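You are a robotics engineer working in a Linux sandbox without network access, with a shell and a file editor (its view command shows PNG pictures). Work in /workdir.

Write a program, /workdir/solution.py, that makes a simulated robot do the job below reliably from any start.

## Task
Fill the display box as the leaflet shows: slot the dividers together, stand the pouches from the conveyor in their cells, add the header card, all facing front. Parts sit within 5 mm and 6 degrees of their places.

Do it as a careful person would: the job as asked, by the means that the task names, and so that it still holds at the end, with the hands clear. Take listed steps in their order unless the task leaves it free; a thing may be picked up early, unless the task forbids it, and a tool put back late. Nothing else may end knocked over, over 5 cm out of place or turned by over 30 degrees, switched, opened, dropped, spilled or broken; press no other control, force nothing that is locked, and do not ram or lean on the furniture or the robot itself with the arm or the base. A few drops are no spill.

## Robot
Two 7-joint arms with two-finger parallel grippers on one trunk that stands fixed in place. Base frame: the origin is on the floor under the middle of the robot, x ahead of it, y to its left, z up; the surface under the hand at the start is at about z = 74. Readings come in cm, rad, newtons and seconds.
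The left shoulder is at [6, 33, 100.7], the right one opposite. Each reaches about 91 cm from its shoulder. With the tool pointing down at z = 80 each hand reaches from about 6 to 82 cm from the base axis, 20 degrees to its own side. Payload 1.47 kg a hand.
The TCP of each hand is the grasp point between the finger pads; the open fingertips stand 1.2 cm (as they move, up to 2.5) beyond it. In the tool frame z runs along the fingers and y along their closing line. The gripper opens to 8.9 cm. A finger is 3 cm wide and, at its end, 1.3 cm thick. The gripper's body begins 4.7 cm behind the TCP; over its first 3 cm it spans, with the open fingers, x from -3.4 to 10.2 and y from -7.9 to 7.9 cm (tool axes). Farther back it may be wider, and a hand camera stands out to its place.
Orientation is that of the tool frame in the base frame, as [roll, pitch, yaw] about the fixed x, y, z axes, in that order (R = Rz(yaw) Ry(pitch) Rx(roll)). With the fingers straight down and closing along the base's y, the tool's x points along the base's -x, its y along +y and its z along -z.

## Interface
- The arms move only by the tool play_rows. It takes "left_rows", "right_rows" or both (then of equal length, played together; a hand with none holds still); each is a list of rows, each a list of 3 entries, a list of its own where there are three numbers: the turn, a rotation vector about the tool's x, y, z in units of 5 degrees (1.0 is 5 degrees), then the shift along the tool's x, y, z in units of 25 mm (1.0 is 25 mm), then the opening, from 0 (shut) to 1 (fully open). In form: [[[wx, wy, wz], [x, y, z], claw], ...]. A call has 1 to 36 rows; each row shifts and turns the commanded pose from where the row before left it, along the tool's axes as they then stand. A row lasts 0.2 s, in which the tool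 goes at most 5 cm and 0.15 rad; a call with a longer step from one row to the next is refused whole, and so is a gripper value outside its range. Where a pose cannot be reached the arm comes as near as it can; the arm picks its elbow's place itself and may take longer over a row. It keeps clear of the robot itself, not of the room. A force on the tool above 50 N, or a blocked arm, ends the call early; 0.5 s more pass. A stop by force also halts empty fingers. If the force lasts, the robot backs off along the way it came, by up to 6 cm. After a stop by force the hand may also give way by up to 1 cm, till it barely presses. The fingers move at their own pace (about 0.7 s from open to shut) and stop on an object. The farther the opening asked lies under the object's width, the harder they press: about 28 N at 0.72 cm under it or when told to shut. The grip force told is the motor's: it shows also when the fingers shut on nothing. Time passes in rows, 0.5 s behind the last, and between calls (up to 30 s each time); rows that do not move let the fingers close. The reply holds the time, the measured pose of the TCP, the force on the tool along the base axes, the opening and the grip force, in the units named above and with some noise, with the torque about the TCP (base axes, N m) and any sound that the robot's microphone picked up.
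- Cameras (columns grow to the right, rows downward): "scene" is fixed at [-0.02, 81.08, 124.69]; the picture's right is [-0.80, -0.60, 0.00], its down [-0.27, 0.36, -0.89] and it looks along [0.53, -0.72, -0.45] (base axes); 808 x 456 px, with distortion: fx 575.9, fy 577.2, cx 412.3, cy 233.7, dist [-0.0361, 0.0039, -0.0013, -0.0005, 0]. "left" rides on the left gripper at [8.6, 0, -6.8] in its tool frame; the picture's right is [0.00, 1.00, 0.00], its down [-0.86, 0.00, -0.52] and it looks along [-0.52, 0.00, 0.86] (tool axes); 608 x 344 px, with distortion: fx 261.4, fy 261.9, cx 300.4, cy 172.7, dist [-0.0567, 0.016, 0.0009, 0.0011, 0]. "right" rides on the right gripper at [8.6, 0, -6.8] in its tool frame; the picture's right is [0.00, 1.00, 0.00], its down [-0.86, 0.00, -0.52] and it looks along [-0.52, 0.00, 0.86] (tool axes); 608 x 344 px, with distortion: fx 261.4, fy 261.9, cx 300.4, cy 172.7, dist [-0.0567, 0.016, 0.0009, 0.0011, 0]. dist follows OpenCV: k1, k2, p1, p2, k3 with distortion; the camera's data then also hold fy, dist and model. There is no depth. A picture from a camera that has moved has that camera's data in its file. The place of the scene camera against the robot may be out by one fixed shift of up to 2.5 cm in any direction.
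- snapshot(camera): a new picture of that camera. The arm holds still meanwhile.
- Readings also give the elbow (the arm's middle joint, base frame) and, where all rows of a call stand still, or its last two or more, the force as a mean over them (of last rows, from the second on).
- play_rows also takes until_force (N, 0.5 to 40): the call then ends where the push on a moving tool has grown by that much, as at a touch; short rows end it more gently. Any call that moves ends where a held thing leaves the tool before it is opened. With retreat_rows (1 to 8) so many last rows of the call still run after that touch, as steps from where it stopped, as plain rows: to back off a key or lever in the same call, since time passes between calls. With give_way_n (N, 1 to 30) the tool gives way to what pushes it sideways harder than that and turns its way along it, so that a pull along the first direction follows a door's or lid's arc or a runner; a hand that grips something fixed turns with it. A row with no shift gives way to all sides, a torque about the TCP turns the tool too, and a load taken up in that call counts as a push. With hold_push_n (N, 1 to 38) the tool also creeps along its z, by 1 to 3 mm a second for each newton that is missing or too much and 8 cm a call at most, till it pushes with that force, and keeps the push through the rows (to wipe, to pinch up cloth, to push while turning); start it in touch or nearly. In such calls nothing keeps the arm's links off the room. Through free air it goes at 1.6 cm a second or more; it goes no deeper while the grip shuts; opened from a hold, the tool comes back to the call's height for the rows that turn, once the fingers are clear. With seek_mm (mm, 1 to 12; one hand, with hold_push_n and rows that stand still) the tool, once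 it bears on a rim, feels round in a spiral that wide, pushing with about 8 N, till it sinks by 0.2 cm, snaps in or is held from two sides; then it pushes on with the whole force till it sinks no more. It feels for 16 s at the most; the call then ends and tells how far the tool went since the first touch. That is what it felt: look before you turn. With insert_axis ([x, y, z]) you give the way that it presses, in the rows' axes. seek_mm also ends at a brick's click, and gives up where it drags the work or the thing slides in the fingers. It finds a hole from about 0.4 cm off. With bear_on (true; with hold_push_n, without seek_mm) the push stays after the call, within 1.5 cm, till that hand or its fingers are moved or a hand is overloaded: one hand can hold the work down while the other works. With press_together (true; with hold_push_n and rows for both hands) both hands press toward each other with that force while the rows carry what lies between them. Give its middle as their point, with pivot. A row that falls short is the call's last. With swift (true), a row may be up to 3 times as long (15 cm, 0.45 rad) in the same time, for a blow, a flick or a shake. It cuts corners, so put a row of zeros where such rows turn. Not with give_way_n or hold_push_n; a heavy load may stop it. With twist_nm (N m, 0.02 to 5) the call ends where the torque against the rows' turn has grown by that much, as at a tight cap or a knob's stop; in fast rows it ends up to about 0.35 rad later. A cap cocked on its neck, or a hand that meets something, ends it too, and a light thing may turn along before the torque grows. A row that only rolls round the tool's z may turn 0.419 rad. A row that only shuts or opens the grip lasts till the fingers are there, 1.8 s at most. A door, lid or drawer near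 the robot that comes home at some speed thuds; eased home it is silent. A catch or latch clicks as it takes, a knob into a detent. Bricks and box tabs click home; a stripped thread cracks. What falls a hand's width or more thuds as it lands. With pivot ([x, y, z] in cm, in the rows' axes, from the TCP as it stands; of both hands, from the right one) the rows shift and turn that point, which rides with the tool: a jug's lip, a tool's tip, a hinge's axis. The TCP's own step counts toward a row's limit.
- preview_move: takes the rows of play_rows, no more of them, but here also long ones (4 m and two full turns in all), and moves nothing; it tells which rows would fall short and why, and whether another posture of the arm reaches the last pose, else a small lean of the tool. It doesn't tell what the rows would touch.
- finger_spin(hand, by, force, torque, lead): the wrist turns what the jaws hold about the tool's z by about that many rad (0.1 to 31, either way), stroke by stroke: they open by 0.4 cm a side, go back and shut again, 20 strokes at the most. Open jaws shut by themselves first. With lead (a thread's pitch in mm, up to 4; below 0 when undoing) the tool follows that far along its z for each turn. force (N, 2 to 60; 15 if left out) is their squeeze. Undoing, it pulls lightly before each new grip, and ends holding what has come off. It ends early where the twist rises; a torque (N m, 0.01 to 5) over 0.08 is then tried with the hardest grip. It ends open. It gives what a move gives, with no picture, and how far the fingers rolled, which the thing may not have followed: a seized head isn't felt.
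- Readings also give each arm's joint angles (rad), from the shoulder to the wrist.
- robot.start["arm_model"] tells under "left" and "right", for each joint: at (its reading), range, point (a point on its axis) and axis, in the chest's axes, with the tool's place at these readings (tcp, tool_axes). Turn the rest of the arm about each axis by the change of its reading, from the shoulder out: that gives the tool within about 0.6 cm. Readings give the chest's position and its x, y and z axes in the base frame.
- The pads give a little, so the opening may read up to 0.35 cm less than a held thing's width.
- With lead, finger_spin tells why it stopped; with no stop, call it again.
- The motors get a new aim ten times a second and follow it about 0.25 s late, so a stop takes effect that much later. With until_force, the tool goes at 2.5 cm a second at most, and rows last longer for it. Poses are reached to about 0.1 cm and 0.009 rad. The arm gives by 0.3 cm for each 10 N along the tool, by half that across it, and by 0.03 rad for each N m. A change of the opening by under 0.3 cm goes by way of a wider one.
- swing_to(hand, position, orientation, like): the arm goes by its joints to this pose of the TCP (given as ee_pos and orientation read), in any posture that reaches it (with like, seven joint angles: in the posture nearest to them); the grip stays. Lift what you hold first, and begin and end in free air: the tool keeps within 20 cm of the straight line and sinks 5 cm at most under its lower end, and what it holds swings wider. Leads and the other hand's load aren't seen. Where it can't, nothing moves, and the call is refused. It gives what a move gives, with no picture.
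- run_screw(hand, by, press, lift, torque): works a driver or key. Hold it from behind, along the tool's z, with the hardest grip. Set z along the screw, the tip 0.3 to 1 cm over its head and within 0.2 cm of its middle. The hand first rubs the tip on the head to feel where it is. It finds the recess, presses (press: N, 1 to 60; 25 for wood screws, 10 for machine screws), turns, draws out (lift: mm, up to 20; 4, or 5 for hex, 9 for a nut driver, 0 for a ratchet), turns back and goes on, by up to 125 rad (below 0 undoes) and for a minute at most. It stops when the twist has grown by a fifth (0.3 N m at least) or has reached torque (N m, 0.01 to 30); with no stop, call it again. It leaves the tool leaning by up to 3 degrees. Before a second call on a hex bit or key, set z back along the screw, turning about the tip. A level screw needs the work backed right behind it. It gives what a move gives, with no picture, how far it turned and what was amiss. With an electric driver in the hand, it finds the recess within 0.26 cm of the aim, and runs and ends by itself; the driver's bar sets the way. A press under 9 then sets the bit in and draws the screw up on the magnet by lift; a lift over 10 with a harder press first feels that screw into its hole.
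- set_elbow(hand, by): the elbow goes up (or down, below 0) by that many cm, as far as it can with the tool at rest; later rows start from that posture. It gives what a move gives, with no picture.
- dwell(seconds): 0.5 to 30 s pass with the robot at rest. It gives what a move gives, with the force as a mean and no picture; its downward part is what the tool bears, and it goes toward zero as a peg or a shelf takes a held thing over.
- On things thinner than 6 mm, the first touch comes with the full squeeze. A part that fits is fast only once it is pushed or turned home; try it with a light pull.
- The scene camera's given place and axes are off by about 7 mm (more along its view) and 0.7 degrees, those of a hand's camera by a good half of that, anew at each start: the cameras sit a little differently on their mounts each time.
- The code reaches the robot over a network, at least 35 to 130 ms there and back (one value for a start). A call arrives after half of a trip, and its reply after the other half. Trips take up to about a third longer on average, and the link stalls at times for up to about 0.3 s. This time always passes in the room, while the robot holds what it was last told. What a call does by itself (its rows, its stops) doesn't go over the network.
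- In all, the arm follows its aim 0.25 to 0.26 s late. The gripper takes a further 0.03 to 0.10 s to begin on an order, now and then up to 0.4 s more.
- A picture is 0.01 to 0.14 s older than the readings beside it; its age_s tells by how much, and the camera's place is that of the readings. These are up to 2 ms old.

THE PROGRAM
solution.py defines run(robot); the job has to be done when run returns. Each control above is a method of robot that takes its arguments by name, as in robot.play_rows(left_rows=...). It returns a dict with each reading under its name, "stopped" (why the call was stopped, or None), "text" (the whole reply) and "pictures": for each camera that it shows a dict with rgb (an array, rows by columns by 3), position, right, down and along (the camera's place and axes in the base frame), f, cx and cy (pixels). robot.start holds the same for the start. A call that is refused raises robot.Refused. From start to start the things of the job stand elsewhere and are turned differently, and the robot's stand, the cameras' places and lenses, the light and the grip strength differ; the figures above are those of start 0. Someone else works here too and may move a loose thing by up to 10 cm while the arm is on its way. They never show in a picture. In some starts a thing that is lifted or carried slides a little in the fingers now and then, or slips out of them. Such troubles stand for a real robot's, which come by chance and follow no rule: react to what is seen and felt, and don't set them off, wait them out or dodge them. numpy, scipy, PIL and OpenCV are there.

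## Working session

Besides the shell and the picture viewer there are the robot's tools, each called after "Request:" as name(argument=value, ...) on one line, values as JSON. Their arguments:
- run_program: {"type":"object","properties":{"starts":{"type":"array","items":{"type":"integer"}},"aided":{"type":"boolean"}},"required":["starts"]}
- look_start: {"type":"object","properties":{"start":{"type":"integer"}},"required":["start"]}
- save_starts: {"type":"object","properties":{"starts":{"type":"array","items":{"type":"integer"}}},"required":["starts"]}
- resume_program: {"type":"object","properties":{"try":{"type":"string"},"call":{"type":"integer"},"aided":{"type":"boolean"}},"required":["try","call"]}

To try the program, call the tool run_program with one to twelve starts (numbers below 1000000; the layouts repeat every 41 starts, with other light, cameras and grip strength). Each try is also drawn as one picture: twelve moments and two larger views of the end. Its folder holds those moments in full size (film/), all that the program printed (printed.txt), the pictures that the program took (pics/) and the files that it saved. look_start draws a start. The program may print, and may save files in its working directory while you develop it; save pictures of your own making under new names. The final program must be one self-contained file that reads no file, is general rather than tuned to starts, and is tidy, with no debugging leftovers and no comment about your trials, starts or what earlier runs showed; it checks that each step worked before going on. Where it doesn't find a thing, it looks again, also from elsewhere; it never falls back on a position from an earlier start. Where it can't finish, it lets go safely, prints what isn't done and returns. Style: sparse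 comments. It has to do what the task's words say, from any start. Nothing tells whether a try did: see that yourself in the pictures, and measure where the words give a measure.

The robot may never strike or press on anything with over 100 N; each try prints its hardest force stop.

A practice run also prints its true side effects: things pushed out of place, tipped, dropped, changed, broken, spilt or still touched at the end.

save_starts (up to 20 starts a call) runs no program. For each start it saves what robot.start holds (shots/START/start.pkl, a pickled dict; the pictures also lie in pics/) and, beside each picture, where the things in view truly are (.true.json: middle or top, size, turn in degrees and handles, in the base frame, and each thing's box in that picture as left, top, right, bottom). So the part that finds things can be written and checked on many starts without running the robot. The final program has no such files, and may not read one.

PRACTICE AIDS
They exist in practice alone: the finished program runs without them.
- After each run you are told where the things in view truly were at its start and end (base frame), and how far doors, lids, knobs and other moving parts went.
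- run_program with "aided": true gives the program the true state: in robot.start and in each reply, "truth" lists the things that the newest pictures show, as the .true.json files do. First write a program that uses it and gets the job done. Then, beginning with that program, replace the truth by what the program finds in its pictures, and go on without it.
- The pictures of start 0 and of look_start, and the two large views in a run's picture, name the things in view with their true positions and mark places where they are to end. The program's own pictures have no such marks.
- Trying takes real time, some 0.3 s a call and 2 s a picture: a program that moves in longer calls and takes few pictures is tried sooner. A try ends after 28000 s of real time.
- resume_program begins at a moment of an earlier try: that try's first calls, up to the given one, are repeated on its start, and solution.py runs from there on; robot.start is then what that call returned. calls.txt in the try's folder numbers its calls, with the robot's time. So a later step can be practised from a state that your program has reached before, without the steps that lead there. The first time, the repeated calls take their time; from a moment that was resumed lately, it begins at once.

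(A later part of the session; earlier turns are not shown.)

Request:
run_program(starts=[3000,3001,3002,3003,3004,3005,3006,3007,3008,3009,3010,3011])

```text
start 3000: the program ran to its end; ended at 830 s after 410 calls; force stops 0; side effects: none; picture: runs/042_start3000/film.png
truly, at the start (base frame, cm): long divider strip middle [31.5, 40.5, 77.5], turned -90.0 degrees; short divider strip middle [34.0, -17.0, 77.6], turned -90.0 degrees; long divider strip middle [37.0, 40.5, 77.5], turned -90.0 degrees; short divider strip middle [40.0, -17.0, 77.6], turned -90.0 degrees; header card middle [42.9, 40.5, 83.8], turned -90.0 degrees; mini pouch middle [54.9, 49.3, 85.5], turned -97.0 degrees; mini pouch middle [55.0, 38.5, 85.5], turned -91.0 degrees; mini pouch middle [55.3, 29.8, 85.5], turned -87.0 degrees; mini pouch middle [54.3, 19.1, 85.5], turned -92.0 degrees; mini pouch middle [54.8, 8.9, 85.5], turned -86.0 degrees; mini pouch middle [54.6, -2.7, 85.5], turned -99.0 degrees; mini pouch middle [54.3, -11.7, 85.5], turned -87.0 degrees; mini pouch middle [54.7, -21.7, 85.5], turned -85.0 degrees; mini pouch middle [55.2, -33.2, 85.5], turned 53.0 degrees; display box middle [37.4, 10.0, 77.7], turned -90.0 degrees; display leaflet middle [77.4, 5.0, 96.3], turned -90.0 degrees
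truly, at the end (base frame, cm): long divider strip middle [39.6, 9.9, 77.1], turned -90.0 degrees; short divider strip middle [37.2, 13.8, 77.1], turned 0.0 degrees; long divider strip middle [34.9, 10.0, 77.1], turned -90.0 degrees; short divider strip middle [37.2, 6.0, 77.1], turned 180.0 degrees; header card middle [44.6, 9.9, 83.4], turned -90.0 degrees; mini pouch middle [41.8, 10.0, 79.9], turned -90.0 degrees; mini pouch middle [42.0, 17.9, 79.9], turned -90.0 degrees; mini pouch middle [41.9, 2.1, 79.9], turned -90.0 degrees; mini pouch middle [37.2, 2.1, 79.9], turned -90.0 degrees; mini pouch middle [37.1, 18.0, 79.9], turned -90.0 degrees; mini pouch middle [37.3, 10.0, 79.9], turned -90.0 degrees; mini pouch middle [32.5, 18.0, 79.9], turned -90.0 degrees; mini pouch middle [32.6, 10.0, 79.9], turned -90.0 degrees; mini pouch middle [32.5, 2.1, 79.9], turned -90.0 degrees
The display box is filled.

start 3001: the program ran to its end; ended at 1554 s after 641 calls; force stops 0; side effects: none; picture: runs/042_start3001/film.png
truly, at the start (base frame, cm): long divider strip middle [41.5, 25.5, 77.5], turned -90.0 degrees; short divider strip middle [44.0, -32.0, 77.6], turned -90.0 degrees; long divider strip middle [47.0, 25.5, 77.5], turned -90.0 degrees; short divider strip middle [50.0, -32.0, 77.6], turned -90.0 degrees; header card middle [52.9, 25.5, 83.8], turned -90.0 degrees; mini pouch middle [64.7, 33.8, 85.5], turned -101.0 degrees; mini pouch middle [65.1, 23.6, 85.5], turned -84.0 degrees; mini pouch middle [64.7, 14.7, 85.5], turned -82.0 degrees; mini pouch middle [65.4, 2.9, 85.5], turned -92.0 degrees; mini pouch middle [64.7, -7.6, 85.5], turned -89.0 degrees; mini pouch middle [65.0, -16.5, 85.5], turned -97.0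 degrees; mini pouch middle [65.9, -23.8, 85.5], turned 13.0 degrees; mini pouch middle [63.8, -37.3, 85.5], turned 59.0 degrees; mini pouch middle [65.5, -49.1, 85.5], turned -88.0 degrees; display box middle [47.4, -5.0, 77.7], turned -90.0 degrees
truly, at the end (base frame, cm): long divider strip middle [49.6, -4.9, 77.1], turned -90.0 degrees; short divider strip middle [47.2, -1.1, 77.1], turned 0.0 degrees; long divider strip middle [44.9, -4.9, 77.1], turned -90.0 degrees; short divider strip middle [47.2, -8.9, 77.1], turned -180.0 degrees; header card middle [54.6, -4.8, 83.4], turned -90.0 degrees; mini pouch middle [51.8, -4.9, 79.9], turned -90.0 degrees; mini pouch middle [51.7, 3.1, 79.9], turned -90.0 degrees; mini pouch middle [51.9, -13.0, 79.9], turned -90.0 degrees; mini pouch middle [47.2, -12.9, 79.9], turned -90.0 degrees; mini pouch middle [47.2, 3.0, 79.9], turned -90.0 degrees; mini pouch middle [47.2, -5.0, 79.9], turned -90.0 degrees; mini pouch middle [42.5, 2.9, 79.9], turned -90.0 degrees; mini pouch middle [42.5, -5.1, 79.9], turned -90.0 degrees; mini pouch middle [42.6, -12.8, 79.9], turned -90.0 degrees
The display box is filled.

start 3002: the program ran to its end; ended at 696 s after 225 calls; force stops 0; side effects: none; picture: runs/042_start3002/film.png
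truly, at the start (base frame, cm): long divider strip middle [36.5, 30.5, 77.5], turned -90.0 degrees; short divider strip middle [39.0, -27.0, 77.6], turned -90.0 degrees; long divider strip middle [42.0, 30.5, 77.5], turned -90.0 degrees; short divider strip middle [45.0, -27.0, 77.6], turned -90.0 degrees; header card middle [47.9, 30.5, 83.8], turned -90.0 degrees; mini pouch middle [60.6, 41.8, 85.5], turned -97.0 degrees; mini pouch middle [60.5, 30.5, 85.5], turned -96.0 degrees; mini pouch middle [59.3, 20.7, 85.5], turned -165.0 degrees; mini pouch middle [60.1, 9.3, 85.5], turned -105.0 degrees; mini pouch middle [60.1, -2.4, 85.5], turned -84.0 degrees; mini pouch middle [58.5, -13.0, 85.5], turned 161.0 degrees; mini pouch middle [60.0, -21.5, 85.5], turned -90.0 degrees; mini pouch middle [58.8, -30.1, 85.5], turned 6.0 degrees; mini pouch middle [60.7, -47.9, 85.5], turned -179.0 degrees; display box middle [42.4, 0.0, 77.7], turned -90.0 degrees; display leaflet middle [82.6, -5.8, 96.3], turned -92.0 degrees
truly, at the end (base frame, cm): long divider strip middle [46.4, -0.5, 77.8], turned -78.0 degrees; short divider strip middle [50.0, -17.8, 74.1], turned -5.0 degrees; long divider strip middle [41.8, -1.5, 77.8], turned -78.0 degrees; short divider strip middle [45.0, -27.0, 77.6], turned -90.0 degrees; header card middle [47.9, 30.5, 83.8], turned -90.0 degrees; mini pouch middle [60.6, 41.8, 85.5], turned -97.0 degrees; mini pouch middle [60.5, 30.5, 85.5], turned -96.0 degrees; mini pouch middle [59.3, 20.7, 85.5], turned -165.0 degrees; mini pouch middle [60.1, 9.3, 85.5], turned -105.0 degrees; mini pouch middle [60.1, -2.4, 85.5], turned -84.0 degrees; mini pouch middle [58.5, -13.0, 85.5], turned 161.0 degrees; mini pouch middle [60.0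, -21.5, 85.5], turned -90.0 degrees; mini pouch middle [58.8, -30.1, 85.5], turned 6.0 degrees; mini pouch middle [60.7, -47.9, 85.5], turned -179.0 degrees
Stopped: a short divider can't be reached
Not in place: short divider, short divider, header card, teal pouch, teal pouch, teal pouch, yellow pouch, yellow pouch, yellow pouch, red pouch, red pouch, red pouch

start 3003: the program did not end by itself; ended at 50 s after 33 calls; force stops 0; side effects: none; picture: runs/042_start3003/film.png
truly, at the start (base frame, cm): long divider strip middle [46.5, 25.5, 77.5], turned -90.0 degrees; short divider strip middle [49.0, -32.0, 77.6], turned -90.0 degrees; long divider strip middle [52.0, 25.5, 77.5], turned -90.0 degrees; short divider strip middle [55.0, -32.0, 77.6], turned -90.0 degrees; header card middle [57.9, 25.5, 83.8], turned -90.0 degrees; mini pouch middle [71.6, 31.7, 85.5], turned -3.0 degrees; mini pouch middle [69.7, 23.1, 85.5], turned -97.0 degrees; mini pouch middle [70.0, 13.5, 85.5], turned -84.0 degrees; mini pouch middle [70.1, 4.3, 85.5], turned -91.0 degrees; mini pouch middle [70.1, -5.9, 85.5], turned -83.0 degrees; mini pouch middle [70.3, -16.0, 85.5], turned -99.0 degrees; mini pouch middle [71.3, -26.3, 85.5], turned 83.0 degrees; mini pouch middle [69.6, -41.6, 85.5], turned -85.0 degrees; mini pouch middle [70.9, -52.8, 85.5], turned -73.0 degrees; display box middle [52.4, -5.0, 77.7], turned -90.0 degrees
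truly, at the end (base frame, cm): long divider strip middle [46.5, 25.5, 77.5], turned -90.0 degrees; short divider strip middle [49.0, -32.0, 77.6], turned -90.0 degrees; long divider strip middle [52.0, 25.5, 77.5], turned -90.0 degrees; short divider strip middle [55.0, -32.0, 77.6], turned -90.0 degrees; header card middle [57.9, 25.5, 83.8], turned -90.0 degrees; mini pouch middle [71.6, 31.7, 85.5], turned -3.0 degrees; mini pouch middle [69.7, 23.1, 85.5], turned -97.0 degrees; mini pouch middle [70.0, 13.5, 85.5], turned -84.0 degrees; mini pouch middle [70.1, 4.3, 85.5], turned -91.0 degrees; mini pouch middle [70.1, -5.9, 85.5], turned -83.0 degrees; mini pouch middle [70.3, -16.0, 85.5], turned -99.0 degrees; mini pouch middle [71.3, -26.3, 85.5], turned 83.0 degrees; mini pouch middle [69.6, -41.6, 85.5], turned -85.0 degrees; mini pouch middle [70.9, -52.8, 85.5], turned -73.0 degrees; display box middle [52.4, -5.0, 77.7], turned -90.0 degrees

start 3004: the program ran to its end; ended at 936 s after 422 calls; force stops 0; side effects: none; picture: runs/042_start3004/film.png
truly, at the start (base frame, cm): long divider strip middle [46.5, 30.5, 77.5], turned -90.0 degrees; short divider strip middle [49.0, -27.0, 77.6], turned -90.0 degrees; long divider strip middle [52.0, 30.5, 77.5], turned -90.0 degrees; short divider strip middle [55.0, -27.0, 77.6], turned -90.0 degrees; header card middle [57.9, 30.5, 83.8], turned -90.0 degrees; mini pouch middle [70.2, 38.9, 85.5], turned -98.0 degrees; mini pouch middle [69.2, 29.7, 85.5], turned -86.0 degrees; mini pouch middle [70.6, 16.5, 85.5], turned -85.0 degrees; mini pouch middle [67.4, 7.6, 85.5], turned -139.0 degrees; mini pouch middle [69.7, -1.1, 85.5], turned -91.0 degrees; mini pouch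 middle [70.0, -11.5, 85.5], turned -97.0 degrees; mini pouch middle [69.5, -22.2, 85.5], turned -85.0 degrees; mini pouch middle [69.5, -35.4, 85.5], turned -82.0 degrees; mini pouch middle [71.7, -44.7, 85.5], turned -67.0 degrees; display box middle [52.4, 0.0, 77.7], turned -90.0 degrees
truly, at the end (base frame, cm): long divider strip middle [54.5, 0.3, 77.1], turned -90.0 degrees; short divider strip middle [52.1, 4.2, 77.1], turned 0.0 degrees; long divider strip middle [49.8, 0.3, 77.1], turned -90.0 degrees; short divider strip middle [52.1, -3.6, 77.1], turned 0.0 degrees; header card middle [59.4, 0.0, 83.4], turned -90.0 degrees; mini pouch middle [56.9, 0.3, 79.9], turned -90.0 degrees; mini pouch middle [56.9, 8.1, 79.9], turned -90.0 degrees; mini pouch middle [56.8, -7.7, 79.9], turned -90.0 degrees; mini pouch middle [52.1, -7.7, 79.9], turned -90.0 degrees; mini pouch middle [52.1, 8.4, 79.9], turned -89.0 degrees; mini pouch middle [52.2, 0.3, 79.9], turned -90.0 degrees; mini pouch middle [47.5, 7.9, 79.9], turned -90.0 degrees; mini pouch middle [47.4, 0.1, 79.9], turned -90.0 degrees; mini pouch middle [47.4, -7.9, 79.9], turned -90.0 degrees
The display box is filled.

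start 3005: the program ran to its end; ended at 813 s after 402 calls; force stops 0; side effects: none; picture: runs/042_start3005/film.png
truly, at the start (base frame, cm): long divider strip middle [36.5, 35.5, 77.5], turned -90.0 degrees; short divider strip middle [39.0, -22.0, 77.6], turned -90.0 degrees; long divider strip middle [42.0, 35.5, 77.5], turned -90.0 degrees; short divider strip middle [45.0, -22.0, 77.6], turned -90.0 degrees; header card middle [47.9, 35.5, 83.8], turned -90.0 degrees; mini pouch middle [58.8, 42.1, 85.5], turned 98.0 degrees; mini pouch middle [60.0, 33.5, 85.5], turned -91.0 degrees; mini pouch middle [60.1, 23.1, 85.5], turned -83.0 degrees; mini pouch middle [61.0, 10.1, 85.5], turned -180.0 degrees; mini pouch middle [59.7, 2.4, 85.5], turned -88.0 degrees; mini pouch middle [59.9, -7.4, 85.5], turned -93.0 degrees; mini pouch middle [60.1, -16.6, 85.5], turned -77.0 degrees; mini pouch middle [59.7, -25.8, 85.5], turned -86.0 degrees; mini pouch middle [60.6, -41.1, 85.5], turned 20.0 degrees; display box middle [42.4, 5.0, 77.7], turned -90.0 degrees
truly, at the end (base frame, cm): long divider strip middle [44.4, 5.2, 77.1], turned -90.0 degrees; short divider strip middle [42.1, 9.2, 77.1], turned 0.0 degrees; long divider strip middle [39.7, 5.2, 77.1], turned -90.0 degrees; short divider strip middle [42.0, 1.2, 77.1], turned -180.0 degrees; header card middle [49.6, 5.0, 83.4], turned -90.0 degrees; mini pouch middle [47.0, 5.3, 79.9], turned -90.0 degrees; mini pouch middle [46.7, 13.1, 79.9], turned -90.0 degrees; mini pouch middle [46.8, -2.7, 79.9], turned -90.0 degrees; mini pouch middle [42.2, -2.6, 79.9], turned -90.0 degrees; mini pouch middle [42.1, 13.0, 79.9], turned -90.0 degrees; mini pouch middle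 [42.1, 5.2, 79.9], turned -89.0 degrees; mini pouch middle [37.5, 12.9, 79.9], turned -90.0 degrees; mini pouch middle [37.4, 5.2, 79.9], turned -90.0 degrees; mini pouch middle [37.5, -2.7, 79.9], turned -90.0 degrees
The display box is filled.

start 3006: the program ran to its end; ended at 953 s after 438 calls; force stops 0; side effects: none; picture: runs/042_start3006/film.png
truly, at the start (base frame, cm): long divider strip middle [46.5, 25.5, 77.5], turned -90.0 degrees; short divider strip middle [49.0, -32.0, 77.6], turned -90.0 degrees; long divider strip middle [52.0, 25.5, 77.5], turned -90.0 degrees; short divider strip middle [55.0, -32.0, 77.6], turned -90.0 degrees; header card middle [57.9, 25.5, 83.8], turned -90.0 degrees; mini pouch middle [71.3, 36.2, 85.5], turned 121.0 degrees; mini pouch middle [69.2, 23.2, 85.5], turned -178.0 degrees; mini pouch middle [70.0, 13.5, 85.5], turned -84.0 degrees; mini pouch middle [70.8, 6.2, 85.5], turned 177.0 degrees; mini pouch middle [69.5, -6.7, 85.5], turned -83.0 degrees; mini pouch middle [70.4, -16.0, 85.5], turned -101.0 degrees; mini pouch middle [70.4, -26.1, 85.5], turned -99.0 degrees; mini pouch middle [71.3, -35.6, 85.5], turned 171.0 degrees; mini pouch middle [71.6, -56.7, 85.5], turned 5.0 degrees; display box middle [52.4, -5.0, 77.7], turned -90.0 degrees
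truly, at the end (base frame, cm): long divider strip middle [54.5, -4.7, 77.1], turned -90.0 degrees; short divider strip middle [52.1, -0.8, 77.1], turned 0.0 degrees; long divider strip middle [49.8, -4.7, 77.1], turned -90.0 degrees; short divider strip middle [52.2, -8.7, 77.1], turned 0.0 degrees; header card middle [59.5, -4.8, 83.4], turned -90.0 degrees; mini pouch middle [56.6, -4.8, 79.9], turned -90.0 degrees; mini pouch middle [56.8, 3.1, 79.9], turned -90.0 degrees; mini pouch middle [56.7, -12.8, 79.9], turned -90.0 degrees; mini pouch middle [52.1, -12.8, 79.9], turned -89.0 degrees; mini pouch middle [52.1, 3.3, 79.9], turned -90.0 degrees; mini pouch middle [52.1, -4.7, 79.9], turned -90.0 degrees; mini pouch middle [47.4, 3.2, 79.9], turned -90.0 degrees; mini pouch middle [47.4, -4.8, 79.9], turned -90.0 degrees; mini pouch middle [47.3, -12.6, 79.9], turned -90.0 degrees
The display box is filled.

start 3007: the program ran to its end; ended at 474 s after 162 calls; force stops 0; side effects: none; picture: runs/042_start3007/film.png
truly, at the start (base frame, cm): long divider strip middle [46.5, 35.5, 77.5], turned -90.0 degrees; short divider strip middle [49.0, -22.0, 77.6], turned -90.0 degrees; long divider strip middle [52.0, 35.5, 77.5], turned -90.0 degrees; short divider strip middle [55.0, -22.0, 77.6], turned -90.0 degrees; header card middle [57.9, 35.5, 83.8], turned -90.0 degrees; mini pouch middle [70.7, 43.8, 85.5], turned -99.0 degrees; mini pouch middle [69.7, 33.0, 85.5], turned -96.0 degrees; mini pouch middle [69.6, 23.1, 85.5], turned -87.0 degrees; mini pouch middle [69.8, 14.1, 85.5], turned -87.0 degrees; mini pouch middle [69.9, 5.3, 85.5], turned -90.0 degrees; mini pouch middle [70.1, -6.5, 85.5], turned -105.0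 degrees; mini pouch middle [70.0, -16.5, 85.5], turned -90.0 degrees; mini pouch middle [71.1, -25.7, 85.5], turned 110.0 degrees; mini pouch middle [69.4, -40.6, 85.5], turned -90.0 degrees; display box middle [52.4, 5.0, 77.7], turned -90.0 degrees
truly, at the end (base frame, cm): long divider strip middle [54.5, 5.1, 77.1], turned -90.0 degrees; short divider strip middle [52.2, 9.0, 77.2], turned 0.0 degrees; long divider strip middle [49.8, 5.1, 77.1], turned -90.0 degrees; short divider strip middle [51.5, -8.5, 77.9], turned 180.0 degrees; header card middle [58.0, 35.5, 83.8], turned -90.0 degrees; mini pouch middle [70.7, 43.8, 85.5], turned -99.0 degrees; mini pouch middle [69.7, 33.0, 85.5], turned -96.0 degrees; mini pouch middle [69.6, 23.1, 85.5], turned -87.0 degrees; mini pouch middle [69.8, 14.1, 85.5], turned -87.0 degrees; mini pouch middle [69.9, 5.3, 85.5], turned -90.0 degrees; mini pouch middle [70.1, -6.5, 85.5], turned -105.0 degrees; mini pouch middle [70.0, -16.5, 85.5], turned -90.0 degrees; mini pouch middle [71.1, -25.7, 85.5], turned 110.0 degrees; mini pouch middle [69.4, -40.6, 85.5], turned -90.0 degrees; nut pouch middle [28.7, -97.5, 92.8], turned -87.0 degrees
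Stopped: a short divider can't be reached
Not in place: short divider, header card, teal pouch, teal pouch, teal pouch, yellow pouch, yellow pouch, yellow pouch, red pouch, red pouch, red pouch

start 3008: the program ran to its end; ended at 580 s after 187 calls; force stops 0; side effects: none; picture: runs/042_start3008/film.png
truly, at the start (base frame, cm): long divider strip middle [46.5, 40.5, 77.5], turned -90.0 degrees; short divider strip middle [49.0, -17.0, 77.6], turned -90.0 degrees; long divider strip middle [52.0, 40.5, 77.5], turned -90.0 degrees; short divider strip middle [55.0, -17.0, 77.6], turned -90.0 degrees; header card middle [57.9, 40.5, 83.8], turned -90.0 degrees; mini pouch middle [69.9, 50.6, 85.5], turned -93.0 degrees; mini pouch middle [70.5, 37.5, 85.5], turned -96.0 degrees; mini pouch middle [70.0, 28.5, 85.5], turned -84.0 degrees; mini pouch middle [70.2, 17.5, 85.5], turned -90.0 degrees; mini pouch middle [68.2, 8.3, 85.5], turned -4.0 degrees; mini pouch middle [70.0, -1.7, 85.5], turned -100.0 degrees; mini pouch middle [70.0, -11.5, 85.5], turned -90.0 degrees; mini pouch middle [70.8, -20.8, 85.5], turned 123.0 degrees; mini pouch middle [69.9, -34.2, 85.5], turned -19.0 degrees; display box middle [52.4, 10.0, 77.7], turned -90.0 degrees
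truly, at the end (base frame, cm): long divider strip middle [54.5, 10.2, 77.2], turned -90.0 degrees; short divider strip middle [54.4, 11.5, 80.1], turned -25.0 degrees; long divider strip middle [49.8, 10.2, 77.1], turned -90.0 degrees; short divider strip middle [55.0, -17.0, 77.6], turned -90.0 degrees; header card middle [58.1, 40.5, 83.8], turned -90.0 degrees; mini pouch middle [69.9, 50.6, 85.5], turned -93.0 degrees; mini pouch middle [70.5, 37.5, 85.5], turned -96.0 degrees; mini pouch middle [70.0, 28.5, 85.5], turned -84.0 degrees; mini pouch middle [70.2, 17.5, 85.5], turned -90.0 degrees; mini pouch middle [68.2, 8.3, 85.5], turned -4.0 degrees; mini pouch middle [70.0, -1.7, 85.5], turned -100.0 degrees; mini pouch middle [70.0, -11.5, 85.5], turned -90.0 degrees; mini pouch middle [70.8, -20.8, 85.5], turned 123.0 degrees; mini pouch middle [69.9, -34.2, 85.5], turned -19.0 degrees; nut pouch middle [28.8, -92.5, 92.8], turned -87.0 degrees
Stopped: a short divider is not in sight
Not in place: short divider, short divider, header card, teal pouch, teal pouch, teal pouch, yellow pouch, yellow pouch, yellow pouch, red pouch, red pouch, red pouch

start 3009: the program ran to its end; ended at 800 s after 398 calls; force stops 0; side effects: none; picture: runs/042_start3009/film.png
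truly, at the start (base frame, cm): long divider strip middle [36.5, 25.5, 77.5], turned -90.0 degrees; short divider strip middle [39.0, -32.0, 77.6], turned -90.0 degrees; long divider strip middle [42.0, 25.5, 77.5], turned -90.0 degrees; short divider strip middle [45.0, -32.0, 77.6], turned -90.0 degrees; header card middle [47.9, 25.5, 83.8], turned -90.0 degrees; mini pouch middle [59.8, 34.8, 85.5], turned -104.0 degrees; mini pouch middle [60.3, 25.3, 85.5], turned -102.0 degrees; mini pouch middle [58.2, 15.2, 85.5], turned -92.0 degrees; mini pouch middle [60.6, 5.3, 85.5], turned -95.0 degrees; mini pouch middle [59.7, -4.7, 85.5], turned 10.0 degrees; mini pouch middle [59.7, -18.1, 85.5], turned -100.0 degrees; mini pouch middle [58.7, -28.2, 85.5], turned 5.0 degrees; mini pouch middle [60.6, -38.8, 85.5], turned -83.0 degrees; mini pouch middle [59.5, -56.3, 85.5], turned -85.0 degrees; display box middle [42.4, -5.0, 77.7], turned -90.0 degrees
truly, at the end (base frame, cm): long divider strip middle [44.5, -4.9, 77.1], turned -90.0 degrees; short divider strip middle [42.1, -0.9, 77.1], turned 0.0 degrees; long divider strip middle [39.8, -4.9, 77.1], turned -90.0 degrees; short divider strip middle [42.2, -8.9, 77.1], turned 0.0 degrees; header card middle [49.6, -4.9, 83.4], turned -90.0 degrees; mini pouch middle [46.8, -4.9, 79.9], turned -90.0 degrees; mini pouch middle [46.9, 3.0, 79.9], turned -90.0 degrees; mini pouch middle [46.8, -12.8, 79.9], turned -90.0 degrees; mini pouch middle [42.0, -12.7, 79.9], turned -90.0 degrees; mini pouch middle [42.2, 3.0, 79.9], turned -90.0 degrees; mini pouch middle [42.1, -4.9, 79.9], turned -90.0 degrees; mini pouch middle [37.5, 2.9, 79.9], turned -90.0 degrees; mini pouch middle [37.4, -4.9, 79.9],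 turned -90.0 degrees; mini pouch middle [37.4, -12.7, 79.9], turned -90.0 degrees
The display box is filled.

start 3010: the program ran to its end; ended at 707 s after 330 calls; force stops 0; side effects: none; picture: runs/042_start3010/film.png
truly, at the start (base frame, cm): long divider strip middle [41.5, 25.5, 77.5], turned -90.0 degrees; short divider strip middle [44.0, -32.0, 77.6], turned -90.0 degrees; long divider strip middle [47.0, 25.5, 77.5], turned -90.0 degrees; short divider strip middle [50.0, -32.0, 77.6], turned -90.0 degrees; header card middle [52.9, 25.5, 83.8], turned -90.0 degrees; mini pouch middle [65.0, 36.3, 85.5], turned 99.0 degrees; mini pouch middle [64.3, 25.5, 85.5], turned -94.0 degrees; mini pouch middle [66.6, 13.4, 85.5], turned 179.0 degrees; mini pouch middle [64.6, 4.7, 85.5], turned -95.0 degrees; mini pouch middle [65.0, -6.5, 85.5], turned -87.0 degrees; mini pouch middle [66.5, -15.3, 85.5], turned -64.0 degrees; mini pouch middle [65.8, -26.0, 85.5], turned -93.0 degrees; mini pouch middle [64.8, -35.1, 85.5], turned 102.0 degrees; mini pouch middle [66.0, -56.1, 85.5], turned 145.0 degrees; display box middle [47.4, -5.0, 77.7], turned -90.0 degrees
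truly, at the end (base frame, cm): long divider strip middle [49.4, -4.9, 77.1], turned -90.0 degrees; short divider strip middle [47.1, -1.0, 77.1], turned 180.0 degrees; long divider strip middle [44.7, -4.9, 77.1], turned -90.0 degrees; short divider strip middle [47.1, -8.9, 77.2], turned -180.0 degrees; header card middle [52.9, 25.5, 83.8], turned -90.0 degrees; mini pouch middle [51.8, -5.1, 79.9], turned -90.0 degrees; mini pouch middle [51.8, 3.1, 79.9], turned -90.0 degrees; mini pouch middle [51.8, -12.9, 79.9], turned -90.0 degrees; mini pouch middle [47.1, -12.9, 79.9], turned -90.0 degrees; mini pouch middle [76.8, -10.9, 75.2], turned 156.0 degrees; mini pouch middle [47.2, -4.9, 79.9], turned -90.0 degrees; mini pouch middle [47.2, 2.9, 79.9], turned -90.0 degrees; mini pouch middle [64.8, -35.1, 85.5], turned 102.0 degrees; mini pouch middle [66.0, -56.1, 85.5], turned 145.0 degrees
Stopped: a teal pouch can't be reached
Not in place: header card, teal pouch, yellow pouch, red pouch

start 3011: the program ran to its end; ended at 834 s after 405 calls; force stops 0; side effects: none; picture: runs/042_start3011/film.png
truly, at the start (base frame, cm): long divider strip middle [46.5, 40.5, 77.5], turned -90.0 degrees; short divider strip middle [49.0, -17.0, 77.6], turned -90.0 degrees; long divider strip middle [52.0, 40.5, 77.5], turned -90.0 degrees; short divider strip middle [55.0, -17.0, 77.6], turned -90.0 degrees; header card middle [57.9, 40.5, 83.8], turned -90.0 degrees; mini pouch middle [69.6, 51.3, 85.5], turned -100.0 degrees; mini pouch middle [66.2, 42.0, 85.5], turned 14.0 degrees; mini pouch middle [70.0, 28.5, 85.5], turned -84.0 degrees; mini pouch middle [71.0, 20.2, 85.5], turned 152.0 degrees; mini pouch middle [70.0,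 8.5, 85.5], turned -87.0 degrees; mini pouch middle [69.9, -0.8, 85.5], turned -98.0 degrees; mini pouch middle [72.0, -12.4, 85.5], turned -27.0 degrees; mini pouch middle [70.7, -21.1, 85.5], turned -83.0 degrees; mini pouch middle [70.5, -30.2, 85.5], turned -87.0 degrees; display box middle [52.4, 10.0, 77.7], turned -90.0 degrees
truly, at the end (base frame, cm): long divider strip middle [54.5, 10.2, 77.1], turned -90.0 degrees; short divider strip middle [52.1, 14.1, 77.1], turned 180.0 degrees; long divider strip middle [49.8, 10.2, 77.1], turned -90.0 degrees; short divider strip middle [52.2, 6.2, 77.1], turned -180.0 degrees; header card middle [59.7, 10.1, 83.4], turned -90.0 degrees; mini pouch middle [56.8, 10.0, 79.9], turned -90.0 degrees; mini pouch middle [56.8, 17.9, 79.9], turned -90.0 degrees; mini pouch middle [56.7, 2.1, 79.9], turned -90.0 degrees; mini pouch middle [52.1, 2.2, 79.9], turned -90.0 degrees; mini pouch middle [52.2, 18.1, 79.9], turned -90.0 degrees; mini pouch middle [52.2, 10.1, 79.9], turned -90.0 degrees; mini pouch middle [47.4, 17.9, 79.9], turned -90.0 degrees; mini pouch middle [47.4, 10.1, 79.9], turned -90.0 degrees; mini pouch middle [47.5, 2.3, 79.9], turned -90.0 degrees; nut pouch middle [28.8, -92.5, 92.8], turned -87.0 degrees
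The display box is filled.
```

```bash
cd /workdir; cp solution.py old/solution_042.py; ls runs/042_start3003; cat runs/042_start3003/printed.txt | tail -20; tail -5 runs/042_start3003/calls.txt | cut -c1-300; ls runs/042_start3003/pics | tail -4; free -g; nproc
```

```text
calls.txt
film
film.png
pics
printed.txt
solution.py
29 44.6 s snapshot
30 47.7 s play_rows
31 47.8 s snapshot
32 50.0 s play_rows
33 50.1 s snapshot
037_left.json
037_left.png
040_left.json
040_left.png
               total        used        free      shared  buff/cache   available
Mem:               3           0           3           0           0           3
Swap:              0           0           0
2
```

```bash
cd /workdir && for s in 3002 3007 3008 3010 3001; do echo == $s; grep -n -i "left the\|stopped\|thud" runs/042_start$s/calls.txt | cut -c1-200 | head -12; done; sed -n 60,64p runs/042_start3002/calls.txt | cut -c1-400; cat dev/hook.py
```

```text
== 3002
== 3007
== 3008
== 3010
== 3001
60 137.2 s play_rows
61 138.8 s play_rows
62 143.2 s play_rows
63 143.2 s snapshot
64 144.1 s play_rows


# ---- development logging ----
import pickle, time as _time, traceback
np.set_printoptions(precision=2, suppress=True, linewidth=200)
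class _Spy:
    def __init__(s, robot):
        s.r = robot; s.start = robot.start; s.Refused = robot.Refused; s.truth = []; s.t = 0; s.n = 0; s.np = 0; s.hooks = []
        s.note(robot.start)
    def note(s, r):
        s.truth = r.get('truth', s.truth); s.t = r.get('time', s.t)
    def __getattr__(s, k):
        def f(**kw):
            if s.n > _S.get('limit', 1500): raise RuntimeError('call limit')
            r = getattr(s.r, k)(**kw); s.n += 1; s.note(r)
            for u in s.truth:
                if u['name'] == 'display box':
                    b = np.r_[u['centre'], u['yaw'] / 4, u['tilt'] / 4]; b0 = _S.setdefault('box0', b)
                    if np.abs(b - b0).max() > .45 and s.np != _S.get('boxp'): _S['box0'] = b; _S['boxp'] = s.np; _log('BOX MOVED', (b - b0).round(1))
            ex = [x for x in r['text'].split('\n') if x.startswith('heard')]
            if ex: _log('HEARD', ex)
            if k == 'snapshot':
                c = kw['camera']; shot = dict(r['pictures'][c]); rgb = shot.pop('rgb'); s.np += 1
                j = _S['job']; a = j.arms[c == 'right']
                cv2.imwrite(f'p{s.np:03d}.png', rgb[:, :, ::-1])
                pickle.dump(dict(shot=shot, truth=r.get('truth'), hand=c, mount=a.mount.copy(), frame=a.frame(), width=float(a.read('width')), call=s.n,
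                                 other=j.arms[c == 'left'].solid().__dict__, things=[(t.name, t.p, t.R) for t in [j.box] + j.cards + j.pouches]), open(f'p{s.np:03d}.pkl', 'wb'))
            if k == 'set_elbow': _log('elbow', kw, r[kw['hand'] + '_elbow'])
            return r
        return f
_S = {}
def _log(*a):
    r = _S['robot']; print(f'{r.t:6.1f} c{r.n} p{r.np}', *a)
_NAMES = {'long divider': 'long', 'short divider': 'short', 'header card': 'header', 'pouch': 'mini pouch', 'box': 'display box'}
def _true(t):
    c = [u for u in _S['robot'].truth if _NAMES[t.kind] in u['name']]
    if t.p is None or not c: return None
    p = t.p + ([.4, 0, 3.7] if t.kind == 'box' else 0)
    return min(c, key=lambda u: np.linalg.norm(p - u['centre'])), p
def _cmp(t):
    if t.p is None: return f'{t.name} None'
    yaw = np.degrees(np.arctan2(t.R[1, 1], t.R[0, 1])) - 180; tilt = np.degrees(np.arccos(np.clip(t.R[2, 2], -1, 1)))
    b = _S['job'].box
    s = f'{t.name} at {b.local(t.p).round(1) if t is not b else t.p} y{wrap(yaw):.0f} t{tilt:.0f}'
    r = _true(t)
    if r: u, p = r; s += f" ERR {p - u['centre']} dy{wrap(yaw - u['yaw']):.0f} T{u['tilt']}"
    return s
def _wrap(cls, name, after):
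    f = getattr(cls, name)
    def g(self, *a, **k):
        t0 = _time.process_time(); r = f(self, *a, **k); s = after(self, r, *a, **k)
        if s is not None: _log(name, s, f'[{_time.process_time() - t0:.1f}s]')
        return r
    setattr(cls, name, g)
def _play(a, r, poses, **k):
    j = np.degrees(a.read('joint angles')); sp, ro, be = a.posture(a.aim)
    if not r and 'left the tool' not in str(a.last['stopped']) and not ('until_force' in k and a.last['stopped']) or (abs(a.roll() - ro) > 25 and abs(a.roll()) > 140):
        return f"{a.name} {'ok' if r else 'FAIL'} {a.last['stopped']} want {poses[-1]} off {a.measured() - poses[-1]} spare {sp:.1f} roll {a.roll():.0f}/{ro:.0f} bend {j[5]:.0f}/{be:.0f}"
_wrap(Arm, 'play', _play)
_wrap(Workplace, 'fit_box', lambda j, r, P, s, *x, **k: f"{r:.2f} {_cmp(j.box)} yaw {np.degrees(np.arctan2(j.box.R[1,0],j.box.R[0,0])):.2f}" + (f" {j.arms[0].mount} {j.arms[1].mount} doubt {j.box.doubt}" if 'mounts' in k else '') if len(P) > 1 or r < .65 else None)
_wrap(Arm, 'unwind', lambda a, r: f"{a.name} {a.read('joint angles')}")
_wrap(Evidence, 'climb', lambda e, r, p, *a, **k: f'crease score {r[2].max():.0f} views {len(e.views)}' if len(p) == 3 and e.creased else None)

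_wrap(Workplace, 'find_delivered', lambda j, r, t, P: _cmp(t))
_wrap(Workplace, 'confirm', lambda j, r, t, P, *a: None if r else f'NO {_cmp(t)} {np.round(agreement(t, P, j.others(t)), 2)}')
_wrap(Workplace, 'locate', lambda j, r, t, *a: f'{_cmp(t)} doubt {t.doubt[[0,1,4,5]]}')
def _odd(t):
    b = _S['job'].box; o = []
    for u in _S['robot'].truth:
        q = b.local(np.array(u['centre']))
        if _NAMES[t.kind] in u['name'] and (u['tilt'] > 4 or not any(v is not t and v.p is not None and np.linalg.norm(v.p - u['centre']) < 1 for v in _S['job'].cards + _S['job'].pouches)): o.append(f"{q.round(1)} y{u['yaw']:.0f} T{u['tilt']}")
    return o
_wrap(Workplace, 'search', lambda j, r, t, *a: ' | '.join(f'{s:.0f} {j.box.local(p).round(1)} t{np.degrees(np.arccos(R[2,2])):.0f}' for s, p, R in r[:2]) + f' TRUE {_odd(t)}')
_wrap(Workplace, 'has_stayed', lambda j, r, t, P: None if r else f'NO {_cmp(t)} {np.round(agreement(t, [P], j.others(t)), 2)}')
_wrap(Workplace, 'pin_down', lambda j, r, t, *a: f'{r} {_cmp(t)}')
_wrap(Workplace, 'travel', lambda j, r, a, g: None if r else f'NO {a.name} {a.aim} -> {g}')
_wrap(Workplace, 'look', lambda j, r, t, *a: None if r else f'NO {t.name}')
_wrap(Job, 'relay_plan', lambda j, r, t, *w: f'{r and (round(r.cost,1), r.arm.name, r.grasp.width, round(angle_between(r.grasp.R, r.grasp.held_R)), j.box.local(r.goal[0]).round())}'.replace('array','').replace('np.float64',''))
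_wrap(Job, 'put_aside', lambda j, r, a: f'{j.box.local(a.aim[:3])}')
_wrap(Job, 'shove', lambda j, r, t, w: f'{r} {_cmp(t)}')
_move = Arm.move
def _move2(a, *g, **k):
    r = _move(a, *g, **k)
    if a.opening == 0 and not a.load and _S.get('shoves') and k.get('step') == .5 and k.get('until_force') in (7, 15): _log('  stroke', r, str(a.last['stopped'])[:18], 'at', _S['job'].box.local(a.measured()[:3]), a.measured()[3:].round(), 'want', _S['job'].box.local(g[-1][:3]), 'F', a.read('wrist_force'))
    return r
Arm.move = _move2
_wrap(Job, 'check_hold', lambda j, r, a: f'{a.load and _cmp(a.load)}')
_wrap(Job, 'recheck_pouches', lambda j, r, P: ' '.join(_cmp(t).split('ERR')[-1] for t in P))
_wrap(Job, 'take', lambda j, r, t, P, p: f"{r} {p.arm.name} {p.arm.aim[3:].round()} {_cmp(t)} w{p.arm.read('width')} {[t.name for t in j.strayed] or ''}")
def _held(j, a):
    j.follow_load(a); return f"{_cmp(a.load)} w{a.read('width')}"
_wrap(Job, 'carry', lambda j, r, a, g: f'{r} {_held(j, a)}')
_wrap(Job, 'lower', lambda j, r, a, *x: f"{r - x[0][-1][2] - .55:.2f} F{a.read('wrist_force')} " + (_held(j, a) if a.load else ''))
_wrap(Arm, 'grip', lambda a, r, w: (_S.update(gt=_S['robot'].t, gp=a.aim.copy()) if w == 0 else None))
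def _slip(a, r):
    if r and _S.get('said') != _S['gt']:
        _S['said'] = _S['gt']; return f"SLIP {a.load.name} after {_S['robot'].t - _S['gt']:.1f} s, moved {(a.measured() - _S['gp'])[:3]}"
_wrap(Arm, 'has_lost', _slip)
_wrap(Router, 'corners', lambda r, c: f'{[_S["job"].box.local(p[:3]).round().tolist() for p in [r.ends[0]] + c]}'.replace('.0', '') if c and r.arm.load and _S.get('routes') else None if c else f'NONE {r.ends} {r.room} {r.strain}')
_Job_init = Job.__init__
def _init(self, robot):
    _S['job'] = self; _Job_init(self, robot)
Job.__init__ = _init
_run = run
def run(robot):
    _S['robot'] = _Spy(robot)
    try:
        _run(_S['robot'])
    except Exception:
        traceback.print_exc(file=__import__('sys').stdout)
    _log('END cpu', round(_time.process_time()))
    print(' ' * 2500)
```

```bash
cd /workdir && dmesg 2>&1 | tail -5; cat /sys/fs/cgroup/memory.events /sys/fs/cgroup/memory.max /sys/fs/cgroup/memory.peak 2>&1; for d in runs/042_*; do echo $d $(ls -l --time-style=+%T $d/solution.py $d/printed.txt $d/calls.txt $d/film.png | awk '{print $6}') $(ls -l --time-style=+%T $d/pics | awk 'NR==2{print $6}'); done; head -12 runs/042_start3003/calls.txt; sed -n 28,38p runs/042_start3004/calls.txt; ls runs/042_start3003/pics | wc -l; ls runs/042_start3002/pics | wc -l; ls /tmp | head -30
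```

```text
bash: line 80: dmesg: command not found
cat: /sys/fs/cgroup/memory.events: No such file or directory
cat: /sys/fs/cgroup/memory.max: No such file or directory
cat: /sys/fs/cgroup/memory.peak: No such file or directory
runs/042_start3000 00:00:00 00:00:00 23:49:47 23:23:51 00:00:00
runs/042_start3001 00:00:00 00:00:00 00:05:33 23:23:18 00:00:00
runs/042_start3002 00:00:00 00:00:00 23:49:49 23:23:54 00:00:00
runs/042_start3003 00:00:00 00:00:00 23:23:22 23:23:20 00:00:00
runs/042_start3004 00:00:00 00:00:00 23:52:14 23:24:28 00:00:00
runs/042_start3005 00:00:00 00:00:00 23:48:52 23:23:55 00:00:00
runs/042_start3006 00:00:00 00:00:00 23:51:48 23:24:29 00:00:00
runs/042_start3007 00:00:00 00:00:00 23:44:58 23:24:31 00:00:00
runs/042_start3008 00:00:00 00:00:00 23:48:47 23:24:25 00:00:00
runs/042_start3009 00:00:00 00:00:00 23:47:36 23:23:20 00:00:00
runs/042_start3010 00:00:00 00:00:00 23:46:58 23:23:54 00:00:00
runs/042_start3011 00:00:00 00:00:00 23:48:05 23:23:21 00:00:00
1 4.7 s play_rows
2 4.8 s snapshot
3 6.0 s play_rows
4 6.1 s snapshot
5 9.5 s play_rows
6 9.6 s snapshot
7 13.0 s play_rows
8 13.1 s snapshot
9 14.4 s play_rows
10 14.4 s snapshot
11 16.5 s play_rows
12 16.6 s snapshot
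28 46.6 s snapshot
29 49.7 s play_rows
30 49.9 s snapshot
31 52.5 s play_rows
32 52.6 s snapshot
33 54.8 s play_rows
34 54.9 s snapshot
35 88.8 s play_rows
36 88.9 s snapshot
37 96.0 s play_rows
38 96.1 s snapshot
38
134
a.txt
b.txt
bash_jobs.1000
bash_tool_28b7a43f-8498-48af-8582-155f21ecdd94
ed1.py
ed2.py
ed3.py
ed4.py
est.npy
expo.npy
j1
j2
m.png
m2.png
mk3096
mk3097
mk3122
mk3123
mk3190
mk3191
mk3893
mk4260
mk4261
o0.txt
o4.txt
r.py
res.npy
src_ctx3
st_031_start11_43.pkl
st_031_start13_119.pkl
```

View /workdir/runs/042_start3002/film.png

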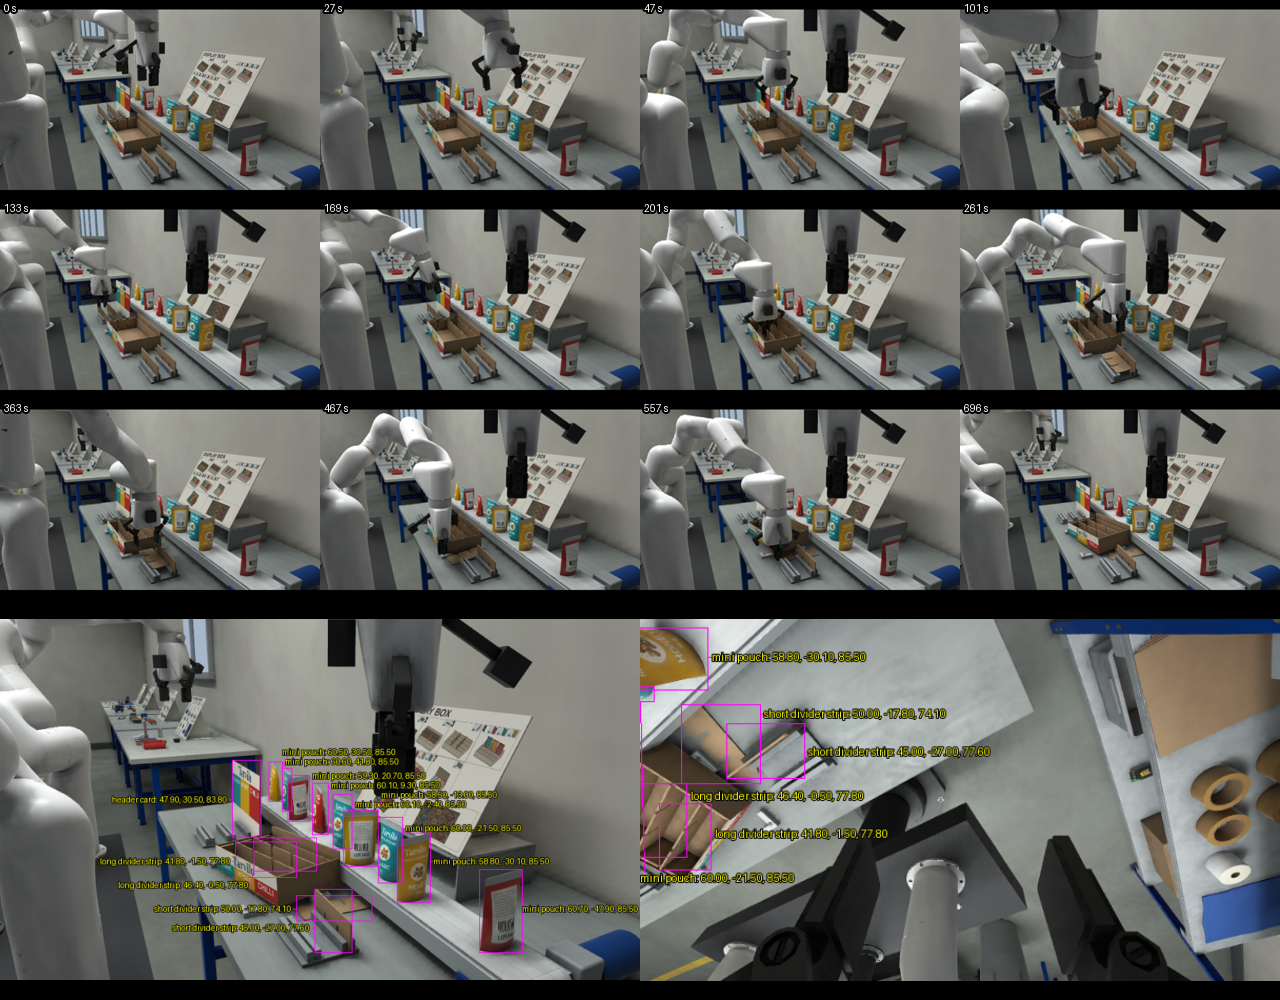

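```bash
cd /workdir && ls runs/042_start3007/film; for s in 3007 3008 3010; do ls runs/042_start$s/pics/*.png | tail -12 | xargs -n1 basename | tr '\n' ' '; echo; done; cat dev/mont.py; python3 dev/mont.py /tmp/m.png 3 0.7 0 $(ls runs/042_start3007/pics/*t.png | tail -9 | sed -n '1p;4p;7p') $(ls runs/042_start3008/pics/*t.png | tail -22 | sed -n '1p;3p;5p') $(ls runs/042_start3010/pics/*t.png | tail -9 | sed -n '1p;4p;7p')
```

```text
00_0s.png
01_19s.png
02_40s.png
03_91s.png
04_110s.png
05_135s.png
06_162s.png
07_195s.png
08_232s.png
09_296s.png
10_385s.png
11_474s.png
162_right.png 165_right.png 171_right.png 174_right.png 176_right.png 178_right.png 181_right.png 183_right.png 186_right.png 188_right.png 190_right.png 192_right.png 
188_left.png 190_left.png 192_left.png 194_left.png 199_right.png 201_right.png 204_left.png 206_left.png 209_right.png 212_right.png 215_right.png 219_left.png 
348_right.png 350_right.png 352_right.png 354_right.png 356_right.png 359_right.png 361_right.png 363_right.png 366_right.png 368_right.png 370_right.png 373_right.png 
import sys,cv2,numpy as np
# usage: mont.py out cols scale rot files...
out,cols,sc,rot=sys.argv[1],int(sys.argv[2]),float(sys.argv[3]),int(sys.argv[4])
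ims=[]
for f in sys.argv[5:]:
    im=cv2.imread(f)
    if rot: im=im[::-1,::-1].copy()
    im=cv2.resize(im,None,fx=sc,fy=sc,interpolation=cv2.INTER_CUBIC if sc>=1 else cv2.INTER_AREA)
    cv2.putText(im,'/'.join(f.split('/')[-2:])[-30:],(4,14),0,0.45,(0,255,255),1)
    ims.append(im)
h=max(i.shape[0] for i in ims);w=max(i.shape[1] for i in ims)
M=np.zeros((h*((len(ims)+cols-1)//cols),w*cols,3),np.uint8)
for k,i in enumerate(ims): M[k//cols*h:k//cols*h+i.shape[0],k%cols*w:k%cols*w+i.shape[1]]=i
cv2.imwrite(out,M)
```

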